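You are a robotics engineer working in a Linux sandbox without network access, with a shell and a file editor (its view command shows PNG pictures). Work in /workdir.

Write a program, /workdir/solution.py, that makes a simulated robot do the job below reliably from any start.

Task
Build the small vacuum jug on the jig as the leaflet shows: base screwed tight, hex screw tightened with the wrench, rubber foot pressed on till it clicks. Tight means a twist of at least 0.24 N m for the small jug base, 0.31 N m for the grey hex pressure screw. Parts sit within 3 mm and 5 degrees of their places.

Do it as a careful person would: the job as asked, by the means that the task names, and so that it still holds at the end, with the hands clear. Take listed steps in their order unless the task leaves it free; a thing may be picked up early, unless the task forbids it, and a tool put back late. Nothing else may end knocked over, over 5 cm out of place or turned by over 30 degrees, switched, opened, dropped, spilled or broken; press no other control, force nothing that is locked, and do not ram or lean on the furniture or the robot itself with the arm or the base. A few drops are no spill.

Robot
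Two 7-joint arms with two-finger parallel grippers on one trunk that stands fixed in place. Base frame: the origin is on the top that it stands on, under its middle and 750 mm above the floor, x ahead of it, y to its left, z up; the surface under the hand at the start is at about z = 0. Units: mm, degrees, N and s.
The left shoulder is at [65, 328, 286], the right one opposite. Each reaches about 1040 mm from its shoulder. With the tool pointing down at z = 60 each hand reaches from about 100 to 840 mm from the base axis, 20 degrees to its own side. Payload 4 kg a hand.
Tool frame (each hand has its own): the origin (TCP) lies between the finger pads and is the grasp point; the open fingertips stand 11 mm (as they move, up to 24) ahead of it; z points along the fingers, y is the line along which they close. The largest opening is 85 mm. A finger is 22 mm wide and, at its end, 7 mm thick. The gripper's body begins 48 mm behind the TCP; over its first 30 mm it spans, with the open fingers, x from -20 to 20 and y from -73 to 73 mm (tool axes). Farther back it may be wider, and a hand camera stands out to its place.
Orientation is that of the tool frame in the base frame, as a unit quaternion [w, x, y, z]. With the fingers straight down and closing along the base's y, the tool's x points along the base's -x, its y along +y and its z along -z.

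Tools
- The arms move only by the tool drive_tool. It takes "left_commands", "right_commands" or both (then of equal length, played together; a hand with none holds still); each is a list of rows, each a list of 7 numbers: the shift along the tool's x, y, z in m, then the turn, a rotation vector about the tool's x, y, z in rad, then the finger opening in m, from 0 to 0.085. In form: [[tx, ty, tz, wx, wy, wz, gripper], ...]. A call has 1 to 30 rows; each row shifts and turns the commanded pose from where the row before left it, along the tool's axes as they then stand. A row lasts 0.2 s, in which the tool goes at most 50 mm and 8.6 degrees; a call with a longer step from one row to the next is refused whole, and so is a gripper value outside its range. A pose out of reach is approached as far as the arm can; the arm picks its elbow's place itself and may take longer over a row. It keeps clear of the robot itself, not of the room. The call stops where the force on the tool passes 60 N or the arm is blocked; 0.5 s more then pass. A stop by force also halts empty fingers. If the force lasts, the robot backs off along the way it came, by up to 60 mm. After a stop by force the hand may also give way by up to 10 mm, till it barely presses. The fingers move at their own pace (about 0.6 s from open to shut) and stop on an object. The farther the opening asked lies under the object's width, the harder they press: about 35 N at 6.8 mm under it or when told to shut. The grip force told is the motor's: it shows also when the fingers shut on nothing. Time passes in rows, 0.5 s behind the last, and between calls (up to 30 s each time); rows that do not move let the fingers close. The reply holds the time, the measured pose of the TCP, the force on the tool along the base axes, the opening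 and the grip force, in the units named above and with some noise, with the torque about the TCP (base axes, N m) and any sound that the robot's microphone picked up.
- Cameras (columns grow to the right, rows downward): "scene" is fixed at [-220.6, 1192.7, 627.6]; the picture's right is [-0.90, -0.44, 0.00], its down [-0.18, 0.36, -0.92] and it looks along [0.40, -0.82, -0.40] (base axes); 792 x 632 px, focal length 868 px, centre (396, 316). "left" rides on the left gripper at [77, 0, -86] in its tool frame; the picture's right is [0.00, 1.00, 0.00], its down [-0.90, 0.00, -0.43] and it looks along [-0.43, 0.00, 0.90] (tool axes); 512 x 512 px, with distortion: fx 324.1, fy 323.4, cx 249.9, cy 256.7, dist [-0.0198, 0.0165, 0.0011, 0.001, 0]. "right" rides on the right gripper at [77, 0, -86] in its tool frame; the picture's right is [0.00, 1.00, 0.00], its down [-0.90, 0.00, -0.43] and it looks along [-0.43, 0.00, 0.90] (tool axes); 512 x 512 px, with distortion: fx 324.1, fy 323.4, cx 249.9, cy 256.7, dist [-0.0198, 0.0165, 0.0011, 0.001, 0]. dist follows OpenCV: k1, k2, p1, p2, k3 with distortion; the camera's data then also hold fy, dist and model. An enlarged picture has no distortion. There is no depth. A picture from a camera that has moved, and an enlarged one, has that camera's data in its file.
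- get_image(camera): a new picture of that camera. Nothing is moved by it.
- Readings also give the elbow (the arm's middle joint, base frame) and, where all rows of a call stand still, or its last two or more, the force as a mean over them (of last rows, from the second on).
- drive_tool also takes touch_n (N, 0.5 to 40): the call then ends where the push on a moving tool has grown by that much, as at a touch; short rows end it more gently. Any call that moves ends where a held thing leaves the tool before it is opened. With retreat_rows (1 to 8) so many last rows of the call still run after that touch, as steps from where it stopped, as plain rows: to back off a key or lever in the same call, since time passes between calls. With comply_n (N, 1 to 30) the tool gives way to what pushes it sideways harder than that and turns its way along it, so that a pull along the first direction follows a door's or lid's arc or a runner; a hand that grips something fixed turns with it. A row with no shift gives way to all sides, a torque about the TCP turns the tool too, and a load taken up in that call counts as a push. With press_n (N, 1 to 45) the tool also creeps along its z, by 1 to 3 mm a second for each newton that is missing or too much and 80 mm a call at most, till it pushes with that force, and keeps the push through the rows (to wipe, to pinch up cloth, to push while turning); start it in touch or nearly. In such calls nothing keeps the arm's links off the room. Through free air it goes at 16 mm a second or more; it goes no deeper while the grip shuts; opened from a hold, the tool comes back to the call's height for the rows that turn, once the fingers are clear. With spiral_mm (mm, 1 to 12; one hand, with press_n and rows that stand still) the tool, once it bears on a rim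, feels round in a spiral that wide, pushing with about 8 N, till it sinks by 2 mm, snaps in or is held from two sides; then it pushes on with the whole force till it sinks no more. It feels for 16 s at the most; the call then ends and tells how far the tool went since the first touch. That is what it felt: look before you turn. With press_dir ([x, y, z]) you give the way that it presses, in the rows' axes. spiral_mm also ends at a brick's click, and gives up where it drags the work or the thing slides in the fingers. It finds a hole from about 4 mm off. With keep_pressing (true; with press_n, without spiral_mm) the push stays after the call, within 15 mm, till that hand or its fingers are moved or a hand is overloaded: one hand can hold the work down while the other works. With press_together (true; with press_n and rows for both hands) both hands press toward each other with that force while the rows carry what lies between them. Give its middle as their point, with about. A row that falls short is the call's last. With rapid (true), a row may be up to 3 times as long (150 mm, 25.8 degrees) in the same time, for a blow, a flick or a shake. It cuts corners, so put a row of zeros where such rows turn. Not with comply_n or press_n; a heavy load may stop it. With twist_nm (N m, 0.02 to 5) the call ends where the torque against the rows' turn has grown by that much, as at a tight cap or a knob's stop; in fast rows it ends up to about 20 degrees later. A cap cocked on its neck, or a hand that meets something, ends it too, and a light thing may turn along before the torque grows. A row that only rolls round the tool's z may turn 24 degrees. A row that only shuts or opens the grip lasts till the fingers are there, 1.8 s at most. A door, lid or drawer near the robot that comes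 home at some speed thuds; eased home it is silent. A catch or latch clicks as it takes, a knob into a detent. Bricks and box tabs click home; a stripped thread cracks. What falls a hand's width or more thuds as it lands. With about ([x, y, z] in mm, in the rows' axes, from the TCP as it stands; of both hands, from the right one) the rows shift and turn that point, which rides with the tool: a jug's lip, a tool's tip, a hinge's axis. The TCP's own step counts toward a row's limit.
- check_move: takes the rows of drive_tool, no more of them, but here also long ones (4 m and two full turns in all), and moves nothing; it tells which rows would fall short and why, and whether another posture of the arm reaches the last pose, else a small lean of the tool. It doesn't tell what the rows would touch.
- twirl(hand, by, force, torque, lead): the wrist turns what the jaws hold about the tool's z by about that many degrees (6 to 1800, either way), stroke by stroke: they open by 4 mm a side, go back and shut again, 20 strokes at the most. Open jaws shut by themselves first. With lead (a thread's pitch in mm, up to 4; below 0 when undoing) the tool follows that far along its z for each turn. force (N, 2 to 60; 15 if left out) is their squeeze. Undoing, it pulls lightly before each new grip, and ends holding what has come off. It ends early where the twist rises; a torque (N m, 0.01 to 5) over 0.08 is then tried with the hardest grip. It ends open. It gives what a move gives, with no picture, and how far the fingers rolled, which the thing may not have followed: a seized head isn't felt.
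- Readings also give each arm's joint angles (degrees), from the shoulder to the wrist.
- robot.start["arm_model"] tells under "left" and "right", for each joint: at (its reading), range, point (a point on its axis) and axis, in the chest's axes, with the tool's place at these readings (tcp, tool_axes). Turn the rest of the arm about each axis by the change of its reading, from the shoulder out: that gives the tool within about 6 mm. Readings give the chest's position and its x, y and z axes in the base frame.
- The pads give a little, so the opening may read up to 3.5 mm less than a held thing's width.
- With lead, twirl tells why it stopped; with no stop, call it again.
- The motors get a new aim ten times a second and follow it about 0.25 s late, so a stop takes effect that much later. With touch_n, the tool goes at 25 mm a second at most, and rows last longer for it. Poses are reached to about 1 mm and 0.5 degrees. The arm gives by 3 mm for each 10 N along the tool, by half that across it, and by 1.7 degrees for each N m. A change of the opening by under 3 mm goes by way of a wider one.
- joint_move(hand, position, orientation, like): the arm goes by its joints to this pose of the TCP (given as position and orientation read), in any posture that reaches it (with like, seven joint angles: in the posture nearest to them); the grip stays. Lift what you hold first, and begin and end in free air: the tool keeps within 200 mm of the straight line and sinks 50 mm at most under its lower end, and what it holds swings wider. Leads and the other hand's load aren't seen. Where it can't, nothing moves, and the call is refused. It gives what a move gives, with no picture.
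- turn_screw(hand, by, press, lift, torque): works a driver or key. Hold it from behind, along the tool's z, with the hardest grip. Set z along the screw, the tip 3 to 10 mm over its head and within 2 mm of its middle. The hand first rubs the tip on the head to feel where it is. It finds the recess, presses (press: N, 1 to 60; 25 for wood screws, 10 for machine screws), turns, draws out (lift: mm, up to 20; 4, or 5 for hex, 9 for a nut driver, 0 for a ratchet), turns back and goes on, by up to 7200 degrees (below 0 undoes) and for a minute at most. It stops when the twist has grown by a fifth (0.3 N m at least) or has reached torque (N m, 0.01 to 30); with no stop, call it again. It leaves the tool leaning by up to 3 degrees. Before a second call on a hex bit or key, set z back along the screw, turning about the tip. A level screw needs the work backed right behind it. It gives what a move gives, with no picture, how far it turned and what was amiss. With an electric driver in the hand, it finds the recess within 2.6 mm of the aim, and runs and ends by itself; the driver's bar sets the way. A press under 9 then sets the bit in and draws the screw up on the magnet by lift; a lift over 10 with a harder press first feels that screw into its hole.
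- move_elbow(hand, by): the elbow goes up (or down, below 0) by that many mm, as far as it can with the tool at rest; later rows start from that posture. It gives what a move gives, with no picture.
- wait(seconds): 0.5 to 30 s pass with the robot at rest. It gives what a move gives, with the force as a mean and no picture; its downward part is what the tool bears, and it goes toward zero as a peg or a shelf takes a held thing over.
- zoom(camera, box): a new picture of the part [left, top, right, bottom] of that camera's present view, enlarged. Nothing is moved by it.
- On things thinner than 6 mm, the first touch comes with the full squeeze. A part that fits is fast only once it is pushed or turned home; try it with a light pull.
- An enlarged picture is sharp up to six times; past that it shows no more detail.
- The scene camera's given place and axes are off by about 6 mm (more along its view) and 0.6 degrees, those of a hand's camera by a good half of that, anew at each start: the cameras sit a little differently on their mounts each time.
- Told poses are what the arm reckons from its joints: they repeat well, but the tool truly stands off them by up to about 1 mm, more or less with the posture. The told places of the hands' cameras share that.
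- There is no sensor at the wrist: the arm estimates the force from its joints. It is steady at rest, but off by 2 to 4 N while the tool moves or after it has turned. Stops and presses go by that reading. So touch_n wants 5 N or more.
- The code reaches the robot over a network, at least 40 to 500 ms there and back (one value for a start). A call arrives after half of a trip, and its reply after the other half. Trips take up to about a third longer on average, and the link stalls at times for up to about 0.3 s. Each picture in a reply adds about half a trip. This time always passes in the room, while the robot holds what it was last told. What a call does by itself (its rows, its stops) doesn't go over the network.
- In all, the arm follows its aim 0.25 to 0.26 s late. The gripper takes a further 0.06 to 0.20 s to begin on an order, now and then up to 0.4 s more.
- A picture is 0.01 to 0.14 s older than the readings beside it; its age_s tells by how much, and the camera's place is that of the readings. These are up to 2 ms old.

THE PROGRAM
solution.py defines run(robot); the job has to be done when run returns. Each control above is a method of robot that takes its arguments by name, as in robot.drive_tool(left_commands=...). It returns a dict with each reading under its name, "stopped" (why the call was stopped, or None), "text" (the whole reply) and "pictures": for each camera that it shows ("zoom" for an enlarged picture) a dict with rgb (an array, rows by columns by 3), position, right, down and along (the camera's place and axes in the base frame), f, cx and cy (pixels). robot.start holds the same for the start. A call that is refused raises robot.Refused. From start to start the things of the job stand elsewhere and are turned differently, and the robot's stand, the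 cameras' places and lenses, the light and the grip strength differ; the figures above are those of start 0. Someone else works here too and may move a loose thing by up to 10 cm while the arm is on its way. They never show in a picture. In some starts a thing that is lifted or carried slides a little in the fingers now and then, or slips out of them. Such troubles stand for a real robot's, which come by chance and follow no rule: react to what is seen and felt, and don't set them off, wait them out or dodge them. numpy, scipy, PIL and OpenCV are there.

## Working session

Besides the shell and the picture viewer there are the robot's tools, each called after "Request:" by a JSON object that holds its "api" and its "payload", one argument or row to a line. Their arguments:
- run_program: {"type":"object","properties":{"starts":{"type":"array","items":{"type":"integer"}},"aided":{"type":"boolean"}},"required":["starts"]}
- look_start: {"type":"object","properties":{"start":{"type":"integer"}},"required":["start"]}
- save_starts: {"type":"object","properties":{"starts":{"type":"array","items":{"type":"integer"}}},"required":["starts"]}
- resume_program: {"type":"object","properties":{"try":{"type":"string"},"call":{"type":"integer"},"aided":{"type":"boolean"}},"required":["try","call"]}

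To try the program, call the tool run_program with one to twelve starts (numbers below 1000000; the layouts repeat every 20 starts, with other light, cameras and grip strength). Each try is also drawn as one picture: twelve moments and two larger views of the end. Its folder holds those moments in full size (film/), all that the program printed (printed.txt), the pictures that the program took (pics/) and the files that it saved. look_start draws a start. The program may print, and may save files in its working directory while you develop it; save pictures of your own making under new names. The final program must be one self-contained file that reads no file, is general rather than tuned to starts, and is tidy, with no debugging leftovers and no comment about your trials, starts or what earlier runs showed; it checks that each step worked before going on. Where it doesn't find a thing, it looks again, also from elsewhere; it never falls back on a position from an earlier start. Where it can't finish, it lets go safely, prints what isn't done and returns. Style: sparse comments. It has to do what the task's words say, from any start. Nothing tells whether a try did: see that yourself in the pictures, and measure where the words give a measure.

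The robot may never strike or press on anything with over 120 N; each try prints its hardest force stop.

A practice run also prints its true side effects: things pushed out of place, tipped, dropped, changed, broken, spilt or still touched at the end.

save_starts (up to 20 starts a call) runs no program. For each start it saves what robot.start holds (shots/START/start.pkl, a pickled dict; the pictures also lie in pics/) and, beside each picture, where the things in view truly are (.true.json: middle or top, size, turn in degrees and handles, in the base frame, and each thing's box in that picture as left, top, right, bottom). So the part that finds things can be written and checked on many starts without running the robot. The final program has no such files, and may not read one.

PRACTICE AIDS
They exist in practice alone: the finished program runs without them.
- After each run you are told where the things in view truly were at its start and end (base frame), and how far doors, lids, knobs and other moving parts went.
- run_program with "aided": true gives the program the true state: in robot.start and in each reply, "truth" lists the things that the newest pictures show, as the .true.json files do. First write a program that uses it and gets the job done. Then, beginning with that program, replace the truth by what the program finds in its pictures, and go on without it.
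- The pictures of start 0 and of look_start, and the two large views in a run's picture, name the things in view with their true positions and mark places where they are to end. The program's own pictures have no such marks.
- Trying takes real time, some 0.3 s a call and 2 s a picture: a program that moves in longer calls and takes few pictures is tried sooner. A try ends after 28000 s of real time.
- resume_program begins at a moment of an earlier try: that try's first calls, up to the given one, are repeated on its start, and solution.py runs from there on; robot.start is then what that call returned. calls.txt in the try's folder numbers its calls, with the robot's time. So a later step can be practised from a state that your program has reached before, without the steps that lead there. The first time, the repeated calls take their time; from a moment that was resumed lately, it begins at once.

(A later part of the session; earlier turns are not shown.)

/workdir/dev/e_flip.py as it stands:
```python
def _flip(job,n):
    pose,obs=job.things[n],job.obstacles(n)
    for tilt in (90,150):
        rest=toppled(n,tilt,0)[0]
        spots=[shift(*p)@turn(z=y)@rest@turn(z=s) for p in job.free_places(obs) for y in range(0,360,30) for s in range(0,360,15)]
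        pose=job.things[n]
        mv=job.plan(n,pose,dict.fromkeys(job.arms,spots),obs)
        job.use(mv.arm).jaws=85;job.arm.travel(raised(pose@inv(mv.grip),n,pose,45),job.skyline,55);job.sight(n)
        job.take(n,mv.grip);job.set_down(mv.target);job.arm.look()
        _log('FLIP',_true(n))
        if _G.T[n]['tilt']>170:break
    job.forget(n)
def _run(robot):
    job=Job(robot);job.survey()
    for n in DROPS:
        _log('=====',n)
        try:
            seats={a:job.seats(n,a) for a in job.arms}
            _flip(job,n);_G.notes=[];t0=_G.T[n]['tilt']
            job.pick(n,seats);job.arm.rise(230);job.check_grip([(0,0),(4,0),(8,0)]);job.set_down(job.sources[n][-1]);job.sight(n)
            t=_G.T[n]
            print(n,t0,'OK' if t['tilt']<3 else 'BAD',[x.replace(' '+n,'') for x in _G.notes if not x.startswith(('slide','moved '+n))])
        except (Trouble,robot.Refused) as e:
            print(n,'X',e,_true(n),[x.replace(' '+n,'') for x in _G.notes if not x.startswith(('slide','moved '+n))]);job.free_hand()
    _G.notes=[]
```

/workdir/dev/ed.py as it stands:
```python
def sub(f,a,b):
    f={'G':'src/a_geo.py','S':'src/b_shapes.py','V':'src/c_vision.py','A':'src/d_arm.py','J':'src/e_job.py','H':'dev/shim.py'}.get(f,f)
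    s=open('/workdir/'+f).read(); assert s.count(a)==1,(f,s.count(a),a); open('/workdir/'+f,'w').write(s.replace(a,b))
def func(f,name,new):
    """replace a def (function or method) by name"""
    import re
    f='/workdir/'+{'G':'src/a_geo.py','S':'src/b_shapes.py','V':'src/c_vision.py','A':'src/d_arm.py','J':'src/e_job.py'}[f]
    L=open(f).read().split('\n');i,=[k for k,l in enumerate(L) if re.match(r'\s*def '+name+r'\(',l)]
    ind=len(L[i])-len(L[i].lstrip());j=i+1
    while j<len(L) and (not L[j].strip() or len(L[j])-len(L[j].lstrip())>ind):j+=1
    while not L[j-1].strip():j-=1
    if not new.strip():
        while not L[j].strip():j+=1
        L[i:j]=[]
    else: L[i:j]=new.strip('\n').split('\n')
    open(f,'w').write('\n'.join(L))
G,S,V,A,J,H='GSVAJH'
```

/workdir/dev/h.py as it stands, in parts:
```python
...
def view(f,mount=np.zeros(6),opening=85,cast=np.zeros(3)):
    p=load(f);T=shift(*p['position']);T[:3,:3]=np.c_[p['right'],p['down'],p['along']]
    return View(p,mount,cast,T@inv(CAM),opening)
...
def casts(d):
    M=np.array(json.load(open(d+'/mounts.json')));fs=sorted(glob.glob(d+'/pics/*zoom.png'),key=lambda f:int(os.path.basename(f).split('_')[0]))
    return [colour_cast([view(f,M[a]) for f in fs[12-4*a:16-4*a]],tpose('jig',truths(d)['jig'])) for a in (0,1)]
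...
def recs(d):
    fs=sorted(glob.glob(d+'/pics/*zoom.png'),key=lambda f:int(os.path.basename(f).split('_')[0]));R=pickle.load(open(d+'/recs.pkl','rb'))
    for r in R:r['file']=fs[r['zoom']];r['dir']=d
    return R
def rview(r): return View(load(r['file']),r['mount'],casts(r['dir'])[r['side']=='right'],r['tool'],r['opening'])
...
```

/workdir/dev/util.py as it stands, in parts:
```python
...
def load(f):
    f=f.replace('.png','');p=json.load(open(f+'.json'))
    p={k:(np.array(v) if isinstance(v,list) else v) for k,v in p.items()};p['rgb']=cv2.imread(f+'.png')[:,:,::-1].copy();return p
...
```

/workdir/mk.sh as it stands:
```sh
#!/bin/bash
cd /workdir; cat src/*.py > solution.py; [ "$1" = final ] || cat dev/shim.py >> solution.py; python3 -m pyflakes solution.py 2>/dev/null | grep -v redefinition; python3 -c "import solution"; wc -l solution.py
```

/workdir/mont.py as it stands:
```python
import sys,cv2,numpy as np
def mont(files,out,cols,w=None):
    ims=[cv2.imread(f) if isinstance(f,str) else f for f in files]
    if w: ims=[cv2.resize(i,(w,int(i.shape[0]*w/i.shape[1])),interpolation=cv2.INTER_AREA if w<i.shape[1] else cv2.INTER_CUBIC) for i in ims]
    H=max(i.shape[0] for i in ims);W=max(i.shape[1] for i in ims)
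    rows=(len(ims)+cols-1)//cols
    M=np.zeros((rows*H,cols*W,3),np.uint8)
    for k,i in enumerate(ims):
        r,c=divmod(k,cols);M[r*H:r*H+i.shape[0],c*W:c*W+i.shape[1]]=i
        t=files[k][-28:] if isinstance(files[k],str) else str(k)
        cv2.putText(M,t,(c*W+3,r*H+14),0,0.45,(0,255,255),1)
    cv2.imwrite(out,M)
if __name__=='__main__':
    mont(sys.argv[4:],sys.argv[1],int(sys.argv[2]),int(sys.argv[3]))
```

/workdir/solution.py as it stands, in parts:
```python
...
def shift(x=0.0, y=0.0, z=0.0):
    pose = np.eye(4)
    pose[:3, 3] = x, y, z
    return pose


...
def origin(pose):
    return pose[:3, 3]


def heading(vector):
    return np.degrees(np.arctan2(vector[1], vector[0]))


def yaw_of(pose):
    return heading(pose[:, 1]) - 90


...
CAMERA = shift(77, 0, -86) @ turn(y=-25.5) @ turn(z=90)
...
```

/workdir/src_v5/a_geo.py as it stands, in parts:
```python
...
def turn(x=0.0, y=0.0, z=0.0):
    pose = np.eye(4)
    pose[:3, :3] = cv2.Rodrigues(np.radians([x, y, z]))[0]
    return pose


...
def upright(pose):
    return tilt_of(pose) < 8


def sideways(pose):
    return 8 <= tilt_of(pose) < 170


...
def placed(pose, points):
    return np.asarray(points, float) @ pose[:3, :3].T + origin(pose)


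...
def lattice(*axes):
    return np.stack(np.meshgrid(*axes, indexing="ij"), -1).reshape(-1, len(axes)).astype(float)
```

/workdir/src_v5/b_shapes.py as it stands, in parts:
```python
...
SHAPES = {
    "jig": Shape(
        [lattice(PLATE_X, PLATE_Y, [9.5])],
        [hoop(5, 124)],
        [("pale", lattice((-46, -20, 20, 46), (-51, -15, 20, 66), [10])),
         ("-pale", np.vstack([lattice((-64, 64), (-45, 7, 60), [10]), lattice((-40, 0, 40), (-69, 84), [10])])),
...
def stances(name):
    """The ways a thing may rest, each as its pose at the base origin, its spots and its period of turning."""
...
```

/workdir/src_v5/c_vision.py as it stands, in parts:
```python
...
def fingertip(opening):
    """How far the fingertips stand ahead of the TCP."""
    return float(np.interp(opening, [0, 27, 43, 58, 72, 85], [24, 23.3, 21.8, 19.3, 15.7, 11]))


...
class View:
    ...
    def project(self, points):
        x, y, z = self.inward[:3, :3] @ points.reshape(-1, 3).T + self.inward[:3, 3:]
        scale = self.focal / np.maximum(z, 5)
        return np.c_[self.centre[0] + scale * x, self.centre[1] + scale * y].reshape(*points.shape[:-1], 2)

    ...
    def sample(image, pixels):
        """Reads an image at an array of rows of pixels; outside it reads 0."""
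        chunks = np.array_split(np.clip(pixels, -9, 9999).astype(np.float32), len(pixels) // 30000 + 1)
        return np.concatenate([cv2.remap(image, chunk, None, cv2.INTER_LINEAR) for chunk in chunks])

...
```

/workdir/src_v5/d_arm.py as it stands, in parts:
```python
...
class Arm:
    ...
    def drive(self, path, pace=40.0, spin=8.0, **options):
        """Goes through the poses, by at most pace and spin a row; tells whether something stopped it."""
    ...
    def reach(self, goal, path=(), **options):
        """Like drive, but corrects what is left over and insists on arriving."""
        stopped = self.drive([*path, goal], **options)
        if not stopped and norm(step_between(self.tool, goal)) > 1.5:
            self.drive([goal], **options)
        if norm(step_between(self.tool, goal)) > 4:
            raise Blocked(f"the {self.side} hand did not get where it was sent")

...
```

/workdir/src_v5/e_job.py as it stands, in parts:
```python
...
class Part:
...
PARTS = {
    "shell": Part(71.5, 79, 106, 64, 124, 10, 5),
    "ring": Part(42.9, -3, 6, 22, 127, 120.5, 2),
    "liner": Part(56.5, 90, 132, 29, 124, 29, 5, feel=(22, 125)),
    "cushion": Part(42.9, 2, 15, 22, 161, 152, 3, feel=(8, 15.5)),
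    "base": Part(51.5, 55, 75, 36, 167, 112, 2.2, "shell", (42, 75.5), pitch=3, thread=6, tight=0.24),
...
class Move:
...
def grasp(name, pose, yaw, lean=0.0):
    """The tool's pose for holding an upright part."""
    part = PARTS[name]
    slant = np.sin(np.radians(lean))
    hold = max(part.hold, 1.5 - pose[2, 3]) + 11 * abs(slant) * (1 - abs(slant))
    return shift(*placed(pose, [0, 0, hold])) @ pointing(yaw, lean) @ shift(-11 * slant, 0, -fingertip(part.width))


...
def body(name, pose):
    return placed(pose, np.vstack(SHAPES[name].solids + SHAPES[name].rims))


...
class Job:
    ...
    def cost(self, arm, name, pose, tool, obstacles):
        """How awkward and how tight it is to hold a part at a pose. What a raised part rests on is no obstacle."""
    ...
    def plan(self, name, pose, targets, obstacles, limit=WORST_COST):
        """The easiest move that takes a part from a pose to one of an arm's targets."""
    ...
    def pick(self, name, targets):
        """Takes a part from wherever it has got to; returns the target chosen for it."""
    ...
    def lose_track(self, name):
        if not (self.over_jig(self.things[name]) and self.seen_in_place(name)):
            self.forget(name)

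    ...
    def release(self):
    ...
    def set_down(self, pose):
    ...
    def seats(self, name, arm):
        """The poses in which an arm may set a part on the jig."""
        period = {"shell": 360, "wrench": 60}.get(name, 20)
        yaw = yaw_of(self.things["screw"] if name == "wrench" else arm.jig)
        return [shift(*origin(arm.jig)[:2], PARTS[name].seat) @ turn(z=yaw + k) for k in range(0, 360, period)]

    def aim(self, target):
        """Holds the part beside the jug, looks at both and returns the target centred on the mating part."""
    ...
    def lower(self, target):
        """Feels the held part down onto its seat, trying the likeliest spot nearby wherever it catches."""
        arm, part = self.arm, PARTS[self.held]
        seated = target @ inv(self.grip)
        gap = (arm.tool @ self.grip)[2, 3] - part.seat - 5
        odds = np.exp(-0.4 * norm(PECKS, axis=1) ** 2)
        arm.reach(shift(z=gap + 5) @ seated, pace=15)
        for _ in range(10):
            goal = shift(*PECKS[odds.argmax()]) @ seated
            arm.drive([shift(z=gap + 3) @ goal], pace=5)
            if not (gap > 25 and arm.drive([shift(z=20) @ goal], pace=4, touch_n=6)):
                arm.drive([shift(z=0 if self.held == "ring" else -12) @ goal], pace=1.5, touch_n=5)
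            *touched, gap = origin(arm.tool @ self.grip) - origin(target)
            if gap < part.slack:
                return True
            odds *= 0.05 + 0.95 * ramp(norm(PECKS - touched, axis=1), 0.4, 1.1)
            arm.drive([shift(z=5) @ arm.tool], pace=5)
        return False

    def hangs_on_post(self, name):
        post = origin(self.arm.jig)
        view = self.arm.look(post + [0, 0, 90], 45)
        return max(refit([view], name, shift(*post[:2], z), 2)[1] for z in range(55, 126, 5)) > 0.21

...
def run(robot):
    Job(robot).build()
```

```bash
cd /workdir && ls runs/039_start317/pics | grep png | wc -l; ls runs/039_start317/pics | grep png | sed -n '24,64p' | tr '\n' ' '; python3 mont.py v/m317.png 8 190 $(ls runs/039_start317/pics/*.png | sed -n '26,65p')
```

```text
403
094_zoom.png 097_zoom.png 1002_zoom.png 1004_zoom.png 1006_zoom.png 1008_zoom.png 1010_zoom.png 1012_zoom.png 1015_zoom.png 1029_zoom.png 1031_zoom.png 1033_zoom.png 1035_zoom.png 1038_zoom.png 1040_zoom.png 1045_zoom.png 1060_zoom.png 1062_zoom.png 1064_zoom.png 1066_zoom.png 1068_zoom.png 106_zoom.png 1070_zoom.png 1074_zoom.png 1088_zoom.png 1091_zoom.png 1093_zoom.png 1095_zoom.png 1097_zoom.png 1099_zoom.png 1104_zoom.png 1118_zoom.png 1120_zoom.png 1122_zoom.png 1124_zoom.png 1126_zoom.png 1128_zoom.png 1132_zoom.png 1146_zoom.png 1148_zoom.png 1150_zoom.png 
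```

View /workdir/v/m317.png

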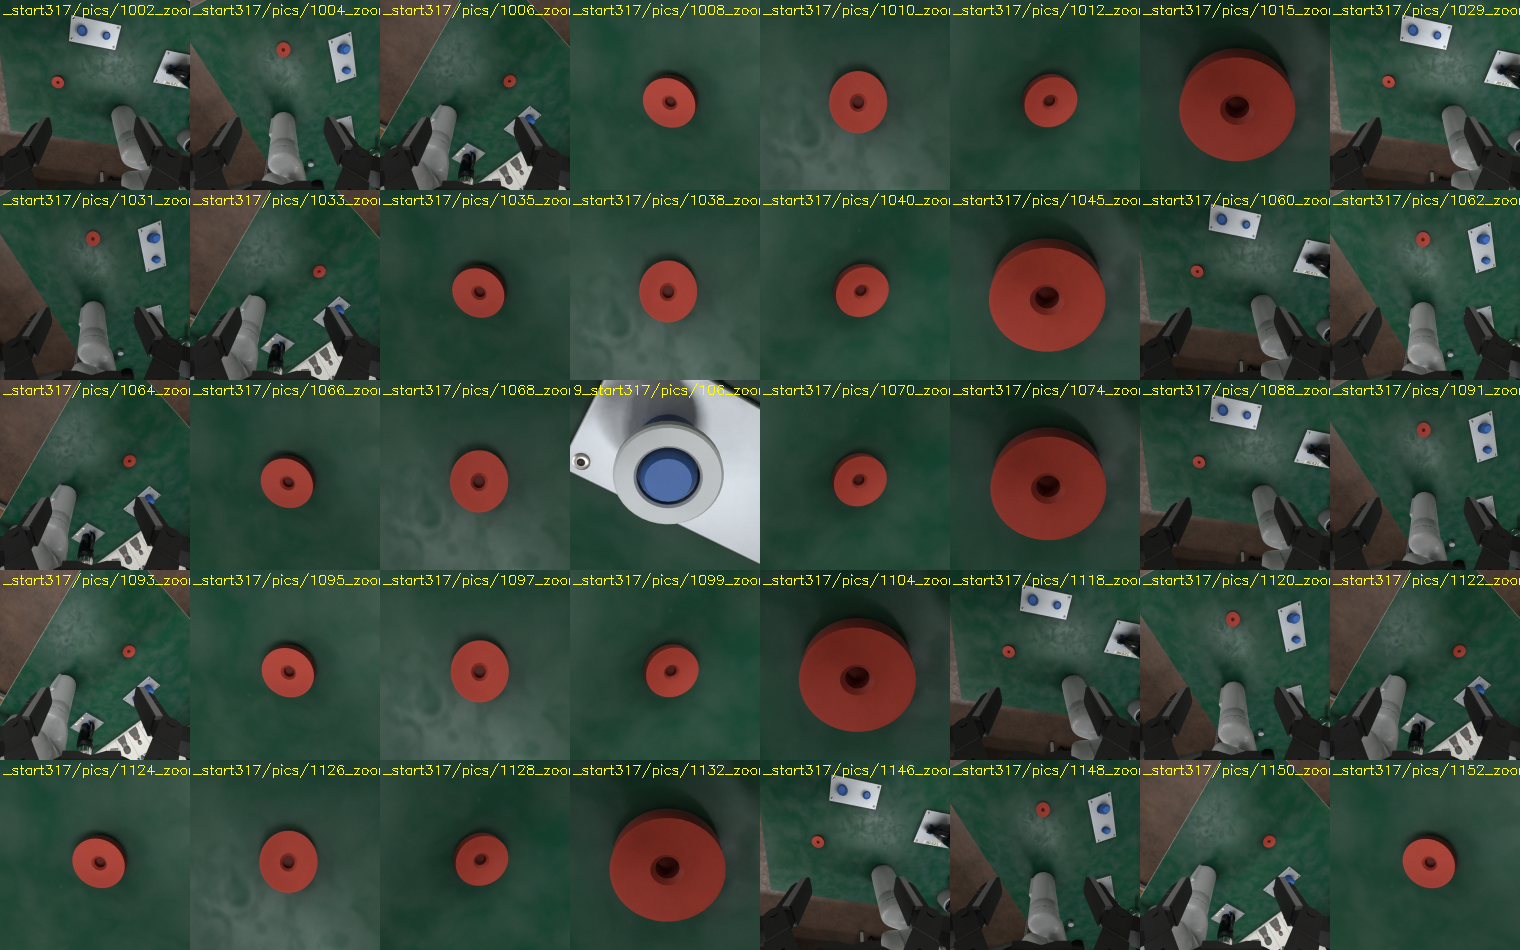

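```bash
cd /workdir && python3 - <<'EOF'
import json,glob,numpy as np,sys
import solution as s
from solution import *
for k in (1015,1045,1074,1104):
    d=json.load(open(f'runs/039_start317/pics/{k}_zoom.json'))
    C=shift(*d['position']);C[:3,:3]=np.c_[d['right'],d['down'],d['along']]
    T=C@inv(CAMERA)
    ray=C[:3,:3]@np.array([(256-d['cx'])/d['f'],(256-d['cy'])/d['f'],1]);p=origin(C)+ray*(5-C[2,3])/ray[2]
    print(k,origin(T),'yaw',yaw_of(T),'lean',heading(-T[2,2::-2]),p)
fs=sorted(glob.glob('runs/039_start317/pics/*_zoom.json'),key=lambda f:int(f.split('/')[-1].split('_')[0]))
for f in fs:
    d=json.load(open(f));C=shift(*d['position']);C[:3,:3]=np.c_[d['right'],d['down'],d['along']];T=C@inv(CAMERA)
    if T[2,3]<110: 
        ray=C[:3,:3]@np.array([(256-d['cx'])/d['f'],(256-d['cy'])/d['f'],1]);p=origin(C)+ray*(5-C[2,3])/ray[2]
        print(f.split('/')[-1][:-10],p[:2].round().astype(int),int(yaw_of(T)),int(heading(-T[2,2::-2])),end=' | ')
EOF
```

```text
1015 [158.9 599.9  81.3] yaw -119.96235930197433 lean -0.43153206158364754 [158.8 600.7   5.0]
1045 [158.5 600.5  81.2] yaw -120.07249741277627 lean 0.0963742621442478 [159.4 600.7   5.0]
1074 [158.6 601.4  81.9] yaw -120.20116820522844 lean -0.2290417925304788 [158.7 601.4   5.0]
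1104 [159.1 598.4  80.3] yaw -119.76691075453562 lean 0.050301597949424764 [158.7 599.8   5.0]
106 [319 529] -150 0 | 155 [195 417] -149 19 | 181 [ 62 605] -90 0 | 212 [158 602] -120 0 | 230 [241 546] -119 0 | 262 [159 600] -119 0 | 294 [154 602] -120 0 | 323 [158 602] -119 0 | 354 [158 601] -119 0 | 385 [158 600] -120 0 | 414 [158 601] -120 0 | 442 [159 601] -120 0 | 471 [158 601] -119 0 | 499 [159 600] -120 0 | 528 [158 601] -120 0 | 557 [159 602] -119 0 | 586 [160 601] -119 0 | 617 [158 602] -119 0 | 646 [158 601] -120 0 | 674 [159 600] -120 0 | 702 [160 600] -120 0 | 732 [158 600] -120 0 | 761 [159 602] -119 0 | 789 [158 599] -119 0 | 817 [157 604] -120 0 | 844 [159 602] -119 0 | 875 [159 601] -120 0 | 903 [159 599] -120 0 | 931 [160 601] -119 0 | 959 [159 601] -120 0 | 987 [159 601] -120 0 | 1015 [159 601] -119 0 | 1045 [159 601] -120 0 | 1074 [159 601] -120 0 | 1104 [159 600] -119 0 | 1132 [159 601] -119 0 | 1160 [158 601] -119 0 | 1190 [158 600] -119 0 | 1218 [158 599] -119 0 | 1246 [159 601] -120 0 | 1274 [158 600] -120 0 | 1302 [158 602] -119 0 | 1329 [159 600] -120 0 | 1359 [158 601] -119 0 | 1387 [158 601] -119 0 | 1415 [158 599] -119 0 | 1444 [158 600] -119 0 | 1471 [160 601] -119 0 | 1499 [164 597] -120 0 | 1524 [162 601] -120 0 | 1551 [157 596] -119 0 | 1580 [159 600] -120 0 | 1608 [165 598] -119 0 | 1635 [159 601] -119 0 | 1665 [159 601] -119 0 | 
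```

```bash
cd /workdir && python3 - <<'EOF'
import sys;sys.path.insert(0,'dev')
from ed import *
func(J,'route','''
    def route(self, name, targets):
        """The next move, and whether it is the last: a part may first go to a free place to be righted or regripped."""
        pose, obstacles = self.things[name], self.obstacles(name)
        best = direct = self.plan(name, pose, targets, obstacles) if upright(pose) else Move()
        spins = [0] if upright(pose) or sideways(pose) else range(0, 360, SHAPES[name].period or 30)
        handy = []
        for rest, _, period in stances(name)[:1 if upright(pose) else None]:
            if best.cost < 30:
                break
            for spots in self.free_places(obstacles, rest):
                for group in [[spot] for spot in spots] if period else [spots]:
                    if self.plan(name, group[0], targets, obstacles, 23).arm:
                        handy += [spot @ turn(z=spin) for spot in group for spin in (spins if sideways(rest) else [0])]
            targets = dict.fromkeys(self.arms, list(handy))
            move = self.plan(name, pose, targets, obstacles, best.cost - 15)
            best = move if move.arm else best
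        return best, best is direct
''')
func(J,'free_places','''
    def free_places(self, obstacles, rest):
        """A few roomy places on the bench within easy reach of each arm, each as a stance turned every way."""
        places = lattice(range(160, 570, 20), range(-560, 620, 20))
        room = np.array([norm(obstacles[:, :2] - place, axis=1).min() for place in places])
        for arm, distance in product(self.arms, (320, 420, 540)):
            merit = np.minimum(room, 140) - abs(norm(places - arm.shoulder[:2], axis=1) - distance) / 5
            yield [shift(*places[merit.argmax()]) @ turn(z=yaw) @ rest for yaw in range(0, 360, 30)]
''')
func(J,'raised','''
def tip_height(tool, name):
    return placed(tool, lattice((-11, 11), [0], [fingertip(PARTS[name].width)]))[:, 2].min()


def raised(tool, name, pose, gap):
    """The tool lifted till its fingertips are a gap over the part."""
    return shift(z=body(name, pose)[:, 2].max() + gap - tip_height(tool, name)) @ tool
''')
EOF
sed -i 's/spots=\[shift(\*p)@turn(z=y)@rest@turn(z=s) for p in job.free_places(obs) for y in range(0,360,30) for s in range(0,360,15)\]/spots=[q@turn(z=s) for p in job.free_places(obs,rest) for q in p for s in range(0,360,15)]/' dev/e_flip.py; grep -n spots= dev/e_flip.py; cat dev/mock.py; for s in 312 314 322; do echo == $s; sed -n '/plan ring/,$p' runs/041_start$s/log.txt | cut -c1-200 | head -24; done
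```

```text
6:        spots=[q@turn(z=s) for p in job.free_places(obs,rest) for q in p for s in range(0,360,15)]
# kinematic smoke test: python3 dev/mock.py RUN_DIR [fault probability]
exec(open('/workdir/dev/h.py').read())
import random
d=sys.argv[1];P=float(sys.argv[2]) if len(sys.argv)>2 else 0;random.seed(int(sys.argv[3]) if len(sys.argv)>3 else 0)
FALL=eval(sys.argv[4]) if len(sys.argv)>4 else {}
T=truths(d);S=pickle.load(open('/workdir/shots/0/start.pkl','rb'));VS=survey(d);print('cal',calibrate(VS[:4],tpose('jig',T['jig']))[0]);VS=survey(d)
class R:
    class Refused(Exception):pass
    start=S;n=0
    def __init__(s):
        s.T={};s.op={'left':85,'right':85};s.tw=0
        for h in s.op:s.T[h]=shift(*S[h+'_position'])@pointing(0)@turn(z=0);s.T[h][:3,:3]=Rotation.from_quat(np.roll(S[h+'_orientation'],-1)).as_matrix()
    def rep(s,stop=None,text=''):
        s.n+=1;r={'stopped':stop,'text':text}
        for h in s.op:r.update({h+'_position':origin(s.T[h]).tolist(),h+'_orientation':np.roll(Rotation.from_matrix(s.T[h][:3,:3]).as_quat(),1),h+'_opening':s.op[h],h+'_moment':[0,0,s.tw],h+'_joint angles':[0]*7,h+'_elbow':[0,0,900],h+'_wrist_force':[0,0,0],h+'_grip_force':30})
        return r
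    def wait(s,seconds):return s.rep()
    def joint_move(s,hand,position,orientation,like):
        s.T[hand]=shift(*position);s.T[hand][:3,:3]=Rotation.from_quat(np.roll(orientation,-1)).as_matrix();return s.rep()
    def drive_tool(s,touch_n=None,twist_nm=None,press_n=None,**k):
        (key,rows),=k.items();h=key.split('_')[0];assert 0<len(rows)<=30
        import inspect;st=[f.function for f in inspect.stack(0)[1:4]]
        for r in rows:
            assert norm(r[:3])<=.05 and (norm(r[3:6])<=np.radians(8.6) or norm(r[:5])<1e-6 and abs(r[5])<np.radians(24)) and 0<=r[6]<=.085,r
            s.T[h]=s.T[h]@shift(*np.array(r[:3])*1000)@turn(*np.degrees(r[3:6]))
            if 'close_on' in st:s.op[h]=r[6]*1000+(10 if random.random()>P else 0)
            elif not (job.arm.side==h and job.arm.load_width):s.op[h]=r[6]*1000;s.tw=0
            if job.held and random.random()<P/100:s.op[h]-=10;print('  inject loss',job.held);return s.rep('left')
            if touch_n and 'lower' in st and (s.T[h]@job.grip)[2,3]<PARTS[job.held].seat:return s.rep('touch')
            if touch_n and 'feel_height' in st and r is rows[-7]:return s.rep('touch')
        if twist_nm and random.random()<.5:s.tw=.7;return s.rep('twist')
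        return s.rep(text='heard: snap' if press_n else '')
Arm.look=lambda s,*a:VS[0]
def candidates(v,n,p,st):return [] if st is not stances(n)[0] else [(.5,tpose(n,T[n]) if n not in FALL else shift(*T[n][:2])@turn(z=random.uniform(0,360))@stances(n)[FALL[n]][0])] if random.random()>P else []
def calibrate(v,j):return np.zeros(6),j
def refit(v,n,p,*a):return p,(.1 if n=='ring' and p[2,3]>50 or random.random()<P else .3)
def fit_held(v,s,p,*sp):return (job.arm.tool@job.grip),.3
def colour_cast(v,j):return np.zeros(3)
_cl=surroundings(VS)
def surroundings(v):return _cl
def fit_askew(v,n,s):return s,0
_rt=Job.route
def route(s,n,t):
    t0=time.time();m,l=_rt(s,n,t)
    if not l or not m.arm:print('  route',n,f'{tilt_of(s.things[n]):.0f}>',m.arm and f'{tilt_of(m.target):.0f} {m.cost:.0f} {m.arm.side} {m.arm.polar(s.things[n]@inv(m.grip)).round()} {m.arm.polar(m.target@inv(m.grip)).round()}',f'{time.time()-t0:.0f}s')
    return m,l
Job.route=route
r=R();job=Job(r);t=time.time();job.build();print(r.n,'calls',round(time.time()-t),'s')
== 312
[78 194s]   plan ring 2.5 left pick [ -7.8 326.4  52.8  -7.2   0.0] place [-55.9 471.2 139.3   0.9   0.0] [324.4 -60.0 120.5] y-40.0 t0
[85 218s]  sight ring True 0.47 [384.3 285.9  34.0] y0.0 t0 d [ 0.9 -0.0  0.0  0.0] Trin[385, 286, 37] y-90 t0 z34 z# 22
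[88 226s]  took ring op 41.6 [ -2  26 -13 126  11  29  -4] Trin[385, 286, 63] y-90 t4 z59
[88 226s] picked ring op 41.6 gf 26.7 [ -2  26 -13 126  11  29  -4]
[92 232s] inhand ring [324.8 -59.6 156.7] y-39.8 t0 [34, 36, 24, 13, 36, 29] used [ 0.6 -0.0 -0.0 -1.3 -0.0] Trin[325, -60, 161] y-130 t4 z156 z# 23
[96 240s] lowered ring True [0.2 0.1 0.5] Trin[326, -61, 125] y-130 t4 z121
[100 244s] freed
== 314
[71 163s]   plan ring 2.4 left pick [ 20.9 293.4  52.8  -5.9   0.0] place [-48.2 323.1 139.3   3.3   0.0] [275.2  89.0 120.5] y-60.0 t0
[78 179s]  sight ring True 0.41 [335.6 435.6  34.0] y0.0 t0 d [1.5 1.0 0.0 0.0] Trin[335, 436, 37] y-90 t0 z34 z# 22
[81 186s]  took ring op 41.7 [-24  23  -3 132   2  25   4] Trin[335, 435, 62] y-90 t0 z59
[81 186s] picked ring op 41.7 gf 25.0 [-24  23  -3 132   2  25   4]
[82 187s]  SLIDE ring [ 0.5  0.2 -4.1  1.0] tool [335.8 435.8 190.7]
[83 191s]   SLIDE ring [-0.3 -0.4 -3.7 -1.0] tool [276.9  89.2 190.0]
[85 192s] inhand ring [275.3  89.0 157.1] y-59.7 t0 [4, 49, 49, 49, 5, 4] used [-0.5  0.1  7.2 -0.0 -0.0] Trin[275, 90, 168] y-150 t1 z164 z# 23
[89 200s] lowered ring True [ 0.6 -0.8 -0.2] Trin[275, 89, 124] y-150 t0 z121
[90 201s] ! ['heard: thud'] [275.5, 88.6, 133.0] F [0.8, 0.2, -0.2] Mz -0.04 op 56.8 
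[92 204s]   MOVED shell [  0.0   2.0 -52.0] Tshe[275, 103, 64] y-91 t3 z8 tool [276.0  88.7 183.2]
[92 204s]   MOVED ring [  0.0   0.0 -51.0] Trin[275, 90, 27] y-148 t3 z23 tool [276.0  88.7 183.2]
[93 204s] freed
== 322
[75 165s]   plan ring 2.0 left pick [  9.6 329.2  52.8   5.4   0.0] place [-47.6 393.9 139.3   2.7   0.0] [325.8  39.3 120.5] y-59.9 t0
[79 174s]  sight ring True 0.43 [385.8 386.0  34.0] y0.0 t0 d [1.2 1.3 0.0 0.0] Trin[385, 386, 37] y-90 t0 z34 z# 22
[82 181s]  took ring op 41.6 [ -4  26   9 126  -8  28   4] Trin[385, 386, 63] y-90 t3 z59
[82 181s] picked ring op 41.6 gf 27.5 [ -4  26   9 126  -8  28   4]
[87 188s] inhand ring [326.3  39.5 156.7] y-60.0 t0 [37, 36, 29, 12, 37, 30] used [-0.0  0.5  0.0  0.0  0.0] Trin[325, 40, 160] y-150 t3 z156 z# 23
[91 195s] lowered ring True [ 0.1 -0.5  0.0] Trin[325, 40, 124] y-150 t3 z120
[95 198s] freed
```

```bash
cd /workdir && for n in ring cushion foot screw; do echo == $n; grep -H "SLIDE $n" runs/0[2-4]*/log.txt | sed -E 's/runs\///; s/\/log.txt:\[[0-9]+ /:/; s/\] +SLIDE [a-z]+//; s/ +/ /g; s/tool.* ([0-9]+)\.[0-9]\]/z\1/' | tr '\n' ';' | cut -c1-2200; echo; done
```

```text
== ring
025_start2:5192s [-13.4 92.3 217.1 178.0] z235;025_start6:5072s [-13.9 31.2 228.8 179.0] z229;025_start7:3034s [-92.1 -4.5 222.1 164.0] z256;026_start31:175s [ 0.3 0.5 -3.8 0.0] z189;028_start40:196s [-0.5 0.3 -2.5 0.0] z176;032_start69:357s [-0.6 -0.2 -2.5 -3.0] z188;032_start69:362s [-0.3 -0.3 -5.4 -1.0] z155;034_start220:269s [-0.6 -0.4 -2.8 1.0] z189;038_start241:354s [ 0.7 -0.1 -2.3 0.0] z190;038_start248:175s [-0.0 -0.5 -2.5 0.0] z190;041_start314:187s [ 0.5 0.2 -4.1 1.0] z190;041_start314:191s [-0.3 -0.4 -3.7 -1.0] z190;

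== cushion
025_start3:4828s [ 82.1 -22.5 153.9 0.0] z196;025_start6:4847s [ 25.3 -1.3 181.4 165.0] z208;025_start6:4933s [ -0.9 -3.1 -0.8 -89.0] z126;025_start7:2820s [ 97.3 8.3 179.4 180.0] z221;026_start31:245s [-15.7 65.9 190.1 180.0] z212;026_start31:399s [ -0.5 -73.7 191.6 0.0] z215;043_start317:265s [ 95.3 -50.2 147.1 0.0] z189;

== foot
025_start2:3300s [ 91.2 -2.1 182.8 0.0] z225;025_start3:4327s [ 91.8 -42.6 269.6 0.0] z256;025_start6:3410s [ 74.0 0.5 188.2 -1.0] z223;025_start7:2577s [-39.6 2.4 189.5 0.0] z212;026_start31:956s [ -0.3 -0.1 -10.5 1.0] z248;028_start40:1086s [ 0.1 -0.7 -6.1 0.0] z248;028_start40:1090s [-0.1 0.5 -6.9 0.0] z246;028_start60:973s [-0.5 -0.4 -2.4 0.0] z247;032_start69:1025s [-26.0 -24.5 226.4 0.0] z248;033_start216:1034s [-0.5 0.3 -2.8 0.0] z247;033_start219:912s [ 0.7 -0.1 2.9 1.0] z241;033_start220:1068s [ 0.5 -0.4 -3.0 0.0] z248;034_start220:1044s [-0.3 -0.2 -2.7 0.0] z247;034_start223:990s [313.3 37.3 28.6 149.0] z248;038_start248:925s [ 0.4 -0.1 -3.9 0.0] z214;

== screw
021_start25:454s [ 1.7 -0.5 3.1 2.0] z249;025_start2:3410s [ 32.4 -4.5 169.9 179.0] z197;025_start3:4550s [ 29.6 11.6 174.0 57.0] z199;025_start6:3473s [ 42.0 80.1 160.0 59.0] z199;025_start7:2660s [ 41.8 2.8 178.0 61.0] z190;027_start44:726s [-24.5 -47.2 172.5 180.0] z189;027_start44:728s [28.0 1.4 74.6 0.0] z269;027_start44:891s [ 67.8 -26.3 145.4 0.0] z191;027_start44:987s [ 0.2 -0.5 3.2 -1.0] z230;027_start46:1002s [ 22.7 -22.8 149.7 60.0] z167;027_start46:1004s [-29.1 0.2 74.7 0.0] z246;027_start48:1358s [0.3 0.7 2.3 0.0] z167;027_start48:1360s [-52.8 18.3 116.6 90.0] z167;027_start48:1362s [-17.4 -0.7 78.4 0.0] z248;027_start57:1940s [ 64.9 29.8 133.3 89.0] z183;027_start57:1941s [45.4 0.8 65.8 0.0] z263;028_start38:547s [ 0.1 0.4 3.6 -1.0] z247;028_start69:594s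 [-0.6 -0.2 2.8 0.0] z246;028_start69:596s [-0.0 -0.4 3.1 2.0] z246;028_start70:471s [ 0.1 -0.7 2.7 1.0] z248;032_start70:469s [ 0.2 -0.7 3.4 -1.0] z248;033_start214:496s [-0.1 -0.1 3.1 -1.0] z209;038_start241:682s [-0.4 0.6 3.7 0.0] z247;038_start249:504s [-0.1 -0.3 3.8 0.0] z247;
```

```bash
cd /workdir && python3 - <<'EOF'
import sys;sys.path.insert(0,'dev')
from ed import *
sub(J,'"ring": Part(42.9, -3, 6,','"ring": Part(42.9, -1, 6,')
sub(J,'''arm.drive([shift(z=0 if self.held == "ring" else -12) @ goal], pace=1.5, touch_n=5)''','''arm.drive([shift(z=-12) @ goal], pace=1.5, touch_n=5)''')
sub(J,'''    def hangs_on_post(self, name):''','''    def hover(self, target):
        """Holds the ring round the post's tip, or a little higher where the fingers would else be inside the shell."""
        tool = target @ inv(self.grip)
        lift = max(PARTS["shell"].seat + PARTS["shell"].height + 2 - tip_height(tool, "ring"), 0)
        if lift < 8:
            self.arm.reach(shift(z=lift) @ tool, pace=3, touch_n=6)
        return lift < 8

    def hangs_on_post(self, name):''')
sub(J,'''        part = PARTS[name]
        target = self.pick(name, {arm: self.seats(name, arm) for arm in self.arms})
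        try:
            if not any(self.lower(self.aim(target)) for _ in range(2)):''','''        part, lower = PARTS[name], self.hover if name == "ring" else self.lower
        target = self.pick(name, {arm: self.seats(name, arm) for arm in self.arms})
        try:
            if not any(lower(self.aim(target)) for _ in range(2)):''')
func(J,'free_hand','''
    def resting_place(self, name):
        """Where the held part came from, unless that was a peg."""
        if name != "ring":
            return self.sources[name][-1]
        obstacles = self.obstacles(name)
        spots = sum(self.free_places(obstacles, np.eye(4)), [])
        return min(spots, key=lambda spot: self.cost(self.arm, name, spot, spot @ inv(self.grip), obstacles))

    def free_hand(self):
        """Puts a held part down; it is looked for afresh, like a lost one."""
        name = self.held
        if name and self.arm.load_width:
            with suppress(Lost):
                self.set_down(self.resting_place(name))
        if self.held:
            self.release()
        if name:
            self.lose_track(name)
''')
EOF
./mk.sh; cat dev/h.py; python3 - <<'EOF'
import re,glob,subprocess
fs=[]
for s in range(240,252):
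    d=f'/workdir/runs/038_start{s}';L=open(d+'/log.txt').read()
    z=int(re.findall(r'inhand ring.*z# (\d+)',L)[-1]);zs=int(re.findall(r'sight shell.*z# (\d+)',L.split('inhand ring')[0])[-1])
    P=sorted(glob.glob(d+'/pics/*_zoom.png'),key=lambda f:int(f.split('/')[-1].split('_')[0]))
    fs.append((P[zs],P[z+1]))
subprocess.run(['python3','/workdir/mont.py','/workdir/v/ringseat.png','6','250']+[a for a,b in fs[:6]]+[b for a,b in fs])
EOF
```

```text
1492 solution.py
import os;os.environ["OPENBLAS_NUM_THREADS"]="1";import cv2;cv2.setNumThreads(1)
import sys,glob,time,os;sys.path.insert(0,'/workdir/dev');sys.path.insert(0,'/workdir')
from util import load,truths,SH
from mont import mont
import json,pickle
exec(''.join(open(f).read() for f in sorted(glob.glob('/workdir/src/*.py'))))
np.set_printoptions(suppress=True,precision=2,linewidth=170)
CAM=shift(77,0,-86);CAM[:3,:3]=np.array([[0,1,0],[-.9025,0,-.4307],[-.4307,0,.9025]]).T
def view(f,mount=np.zeros(6),opening=85,cast=np.zeros(3)):
    p=load(f);T=shift(*p['position']);T[:3,:3]=np.c_[p['right'],p['down'],p['along']]
    return View(p,mount,cast,T@inv(CAM),opening)
def draw(v,name=None,pose=None,img=None,col=(0,255,255)):
    if img is None: img=(np.power(v.rgb[:,:,::-1]/255.,.6)*255*(0.75+0.25*v.clear[...,None])).astype(np.uint8).copy()
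    if name:
        for u in v.outline(SHAPES[name] if isinstance(name,str) else name,pose)[1]: cv2.circle(img,tuple(int(round(k*16)) for k in u),8,col,-1,cv2.LINE_AA,4)
    return img
def tpose(n,t):
    if n=='liner' and t[3]: return shift(t[0],t[1])@turn(z=-86)@stances('liner')[1][0]
    return shift(t[0],t[1],34 if n=='ring' else 0)@turn(z=t[2]+(90 if n=='shell' else 0))
@cache
def casts(d):
    M=np.array(json.load(open(d+'/mounts.json')));fs=sorted(glob.glob(d+'/pics/*zoom.png'),key=lambda f:int(os.path.basename(f).split('_')[0]))
    return [colour_cast([view(f,M[a]) for f in fs[12-4*a:16-4*a]],tpose('jig',truths(d)['jig'])) for a in (0,1)]
def survey(d):
    M=np.array(json.load(open(d+'/mounts.json')))
    return [view(f,M[i//4],85,casts(d)[i//4]) for i,f in enumerate(sorted(glob.glob(d+'/pics/*zoom.png'),key=lambda f:int(os.path.basename(f).split('_')[0]))[:8])]
def recs(d):
    fs=sorted(glob.glob(d+'/pics/*zoom.png'),key=lambda f:int(os.path.basename(f).split('_')[0]));R=pickle.load(open(d+'/recs.pkl','rb'))
    for r in R:r['file']=fs[r['zoom']];r['dir']=d
    return R
def rview(r): return View(load(r['file']),r['mount'],casts(r['dir'])[r['side']=='right'],r['tool'],r['opening'])
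def rdraw(r,pose=None):
    v=rview(r);im=draw(v,r['name'],r['after'][0] if pose is None else pose);cv2.putText(im,f"{r['dir'].split('start')[-1]} {r['kind']} {r['zoom']} {r['after'][1]:.2f}",(40,24),0,.8,(255,255,255),2);return im
```

View /workdir/v/ringseat.png

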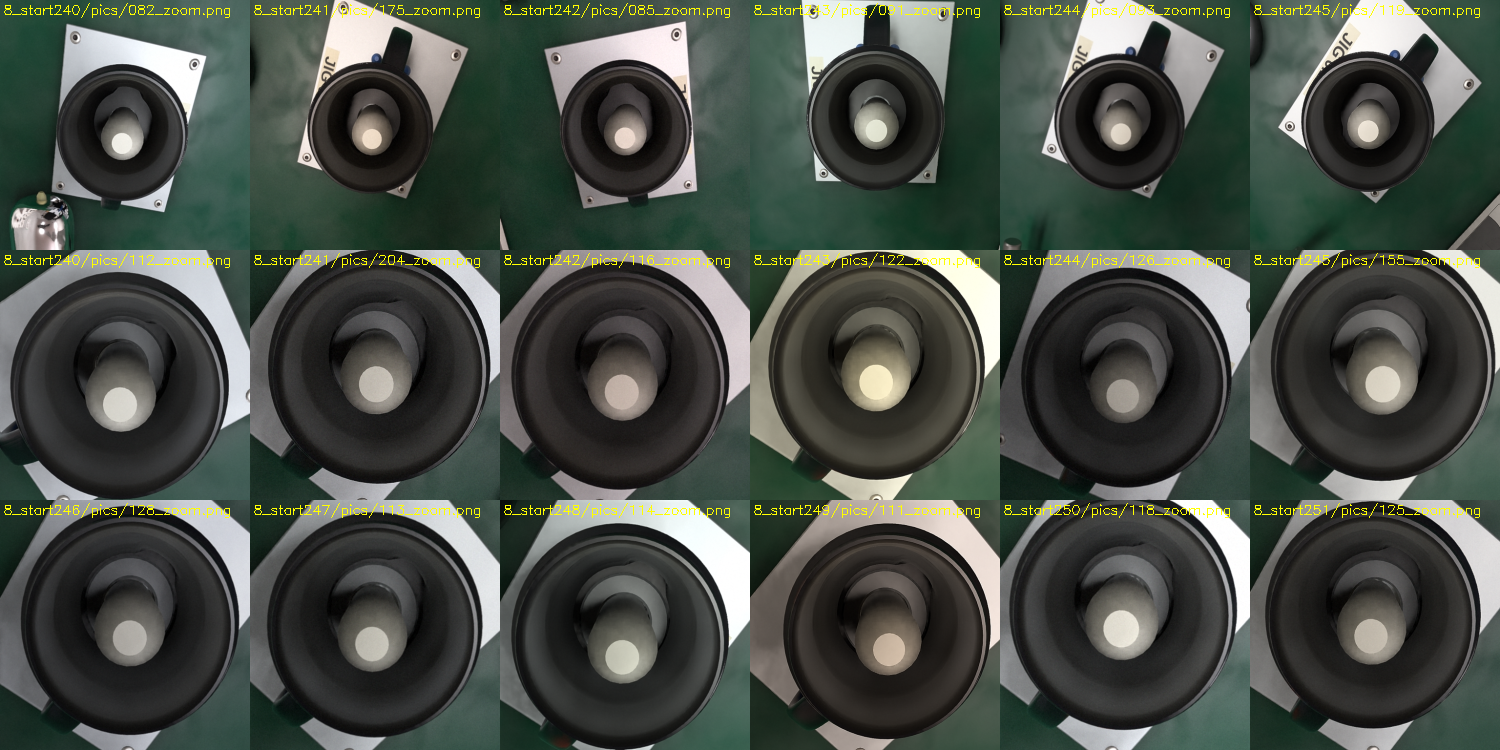

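```bash
cd /workdir && cat > dev/t_ring.py <<'EOF'
exec(open('/workdir/dev/h.py').read())
import re
E=[];S=[]
for d in sorted(glob.glob('/workdir/runs/03[348]_start*')):
    try:
        L=open(d+'/log.txt').read();R=recs(d)
        z=int(re.findall(r'inhand ring.*z# (\d+)',L)[-1]);zs=int(re.findall(r'sight shell.*z# (\d+)',L.split('inhand ring')[0])[-1])
    except Exception as e: continue
    P=sorted(glob.glob(d+'/pics/*_zoom.png'),key=lambda f:int(f.split('/')[-1].split('_')[0]))
    J={m[0]:np.array([float(m[1]),float(m[2])]) for m in re.findall(r'jig (left|right) \[ *([-\d.]+) +([-\d.]+)',L)}
    rs=[r for r in R if r['zoom']==zs][0];rr=[r for r in R if r['zoom']==z][0]
    ve=rview(rs);vr=view(P[z+1],rr['mount'],85,casts(d)[rr['side']=='right'])
    out=[]
    for v,r in((ve,rs),(vr,rr)):
        pose=shift(*J[r['side']],23)
        eye=origin(inv(v.inward@pose));a=np.radians(heading(-eye)+np.linspace(-50,50,21))
        arc=lambda rad,z:placed(pose,np.c_[rad*np.cos(a),rad*np.sin(a),0*a+z])
        g=cv2.GaussianBlur(v.rgb,(0,0),1).mean(2)
        prof=np.array([np.median(v.sample(g,v.project(arc(q,6))[None])) for q in np.arange(9,27,1.0)])
        out.append(prof)
    E.append(out[0]);S.append(out[1])
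E,S=np.array(E),np.array(S);print(len(E));print(np.arange(9,27))
for X in(E,S):
    X=X/X[:,6:8].mean(1,keepdims=True);print(X.min(0));print(np.median(X,0));print(X.max(0));print()
EOF
python3 dev/t_ring.py
```

```text
30
[ 9 10 11 12 13 14 15 16 17 18 19 20 21 22 23 24 25 26]
[0.6  0.61 0.72 0.92 0.97 0.99 1.   0.99 0.79 0.72 0.66 0.55 0.47 0.41 0.34 0.26 0.05 0.04]
[1.01 1.02 1.01 1.01 1.01 1.01 1.   1.   0.98 0.88 0.8  0.76 0.69 0.62 0.55 0.47 0.4  0.22]
[1.05 1.04 1.04 1.03 1.03 1.02 1.01 1.   1.   0.98 0.94 0.88 0.85 0.79 0.75 0.68 0.67 0.62]

[0.59 0.63 0.65 0.66 0.82 0.96 0.99 0.99 0.86 0.77 0.72 0.66 0.65 0.59 0.53 0.41 0.12 0.13]
[1.   1.01 1.01 1.01 1.   1.   1.   1.   0.99 0.92 0.8  0.77 0.72 0.67 0.63 0.59 0.5  0.28]
[1.03 1.03 1.03 1.03 1.02 1.01 1.01 1.01 1.01 1.02 0.96 0.88 0.81 0.82 0.75 0.68 0.65 0.61]
```

```bash
cd /workdir && sed -i 's/heading(-eye)/heading(eye)/' dev/t_ring.py && cat >> dev/t_ring.py <<'EOF'
for X in(E,S): print(np.sort((X[:,11]/X[:,14]).round(2)));print(np.sort((X[:,11]/X[:,7]).round(2)))
EOF
python3 dev/t_ring.py
```

```text
30
[ 9 10 11 12 13 14 15 16 17 18 19 20 21 22 23 24 25 26]
[0.09 0.07 0.14 0.32 0.91 0.94 0.98 0.97 0.95 0.91 0.88 0.83 0.8  0.49 0.08 0.09 0.08 0.09]
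[0.43 0.34 0.35 0.78 0.98 1.   1.   1.   0.99 0.97 0.95 0.92 0.88 0.85 0.64 0.19 0.16 0.17]
[1.1  0.93 0.73 1.49 1.52 1.19 1.03 1.02 1.03 1.04 1.04 1.06 1.06 1.04 1.   0.79 0.34 0.31]

[0.31 0.35 0.4  0.43 0.56 0.71 0.98 0.98 0.95 0.94 0.89 0.51 0.49 0.45 0.39 0.26 0.25 0.28]
[0.35 0.42 0.48 0.52 0.67 0.97 1.   1.   0.99 0.97 0.96 0.86 0.54 0.55 0.55 0.47 0.32 0.35]
[0.54 0.46 0.56 0.7  0.99 1.02 1.02 1.02 1.01 1.01 1.01 0.97 0.81 0.6  0.64 0.55 0.53 0.57]

[ 1.06  1.09  1.09  1.11  1.11  1.11  1.12  1.12  1.12  1.13  1.18  1.33  1.36  1.45  1.45  1.45  1.47  1.48  1.5   1.59  1.74  1.75  1.98  2.21  2.74  3.11  5.31  5.69
  9.61 11.12]
[0.83 0.85 0.85 0.88 0.88 0.88 0.88 0.88 0.89 0.89 0.9  0.9  0.9  0.91 0.91 0.91 0.93 0.93 0.94 0.95 0.95 0.95 0.95 0.96 0.97 0.97 0.97 0.98 1.   1.05]
[0.9  0.92 0.97 1.03 1.03 1.15 1.32 1.33 1.35 1.36 1.41 1.41 1.41 1.51 1.55 1.6  1.61 1.63 1.68 1.68 1.71 1.71 1.84 1.85 1.85 1.91 2.   2.11 2.17 2.37]
[0.52 0.54 0.54 0.56 0.58 0.59 0.63 0.69 0.72 0.76 0.79 0.8  0.8  0.83 0.85 0.87 0.9  0.9  0.91 0.92 0.93 0.93 0.94 0.94 0.95 0.95 0.95 0.97 0.97 0.97]
```

```bash
cd /workdir && sed -i 's/03\[348\]_start/0[34][0-9]_start/; s/a=np.radians(heading(eye)+np.linspace(-50,50,21))/a=np.radians(-90+np.linspace(-12,12,9));off=abs(wrap(heading(eye)+90))/; s/out.append(prof)/out.append(prof if off<85 else prof*np.nan)/; s/    ve=rview(rs);/    if not os.path.exists(d+"\/mounts.json") or not os.path.exists(d+"\/truth.json"):continue\n    ve=rview(rs);/' dev/t_ring.py && python3 - <<'EOF'
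s=open('/workdir/dev/t_ring.py').read()
s=s[:s.index('E,S=np.array')]+'''E,S=np.array(E),np.array(S);print(np.arange(9,27))
for X in(E,S):
    X=X[~np.isnan(X[:,0])];X=X/X[:,7:10].mean(1,keepdims=True);print(len(X));print(X.min(0));print(np.median(X,0));print(X.max(0));print(np.sort(X[:,13:15].mean(1)))
'''
open('/workdir/dev/t_ring.py','w').write(s)
EOF
python3 dev/t_ring.py
```

```text
[ 9 10 11 12 13 14 15 16 17 18 19 20 21 22 23 24 25 26]
17
[0.38 0.33 0.28 0.55 0.92 0.96 0.99 0.99 0.99 0.95 0.91 0.88 0.84 0.81 0.76 0.72 0.68 0.41]
[0.64 0.47 0.42 0.84 1.   1.02 1.02 1.02 1.   0.98 0.97 0.96 0.95 0.94 0.92 0.89 0.86 0.66]
[1.29 1.06 0.77 1.63 1.49 1.12 1.08 1.04 1.01 1.02 1.02 1.01 0.99 1.01 0.99 0.96 0.94 0.84]
[0.78 0.8  0.82 0.83 0.84 0.84 0.85 0.88 0.93 0.95 0.95 0.95 0.96 0.97 0.98 0.98 0.99]
38
[0.37 0.42 0.45 0.45 0.61 0.82 1.03 1.02 1.   0.95 0.7  0.46 0.45 0.46 0.39 0.3  0.17 0.17]
[0.47 0.47 0.53 0.62 0.85 1.07 1.06 1.03 1.   0.97 0.94 0.85 0.57 0.6  0.6  0.57 0.53 0.52]
[0.63 0.59 0.79 1.07 1.14 1.11 1.09 1.04 1.02 0.98 0.97 0.93 0.81 0.67 0.64 0.61 0.58 0.61]
[0.42 0.48 0.52 0.52 0.53 0.56 0.56 0.57 0.57 0.57 0.58 0.58 0.58 0.59 0.59 0.59 0.6  0.6  0.6  0.6  0.6  0.6  0.6  0.6  0.6  0.6  0.61 0.61 0.61 0.61 0.62 0.62 0.62
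 0.62 0.62 0.63 0.64 0.65]
```

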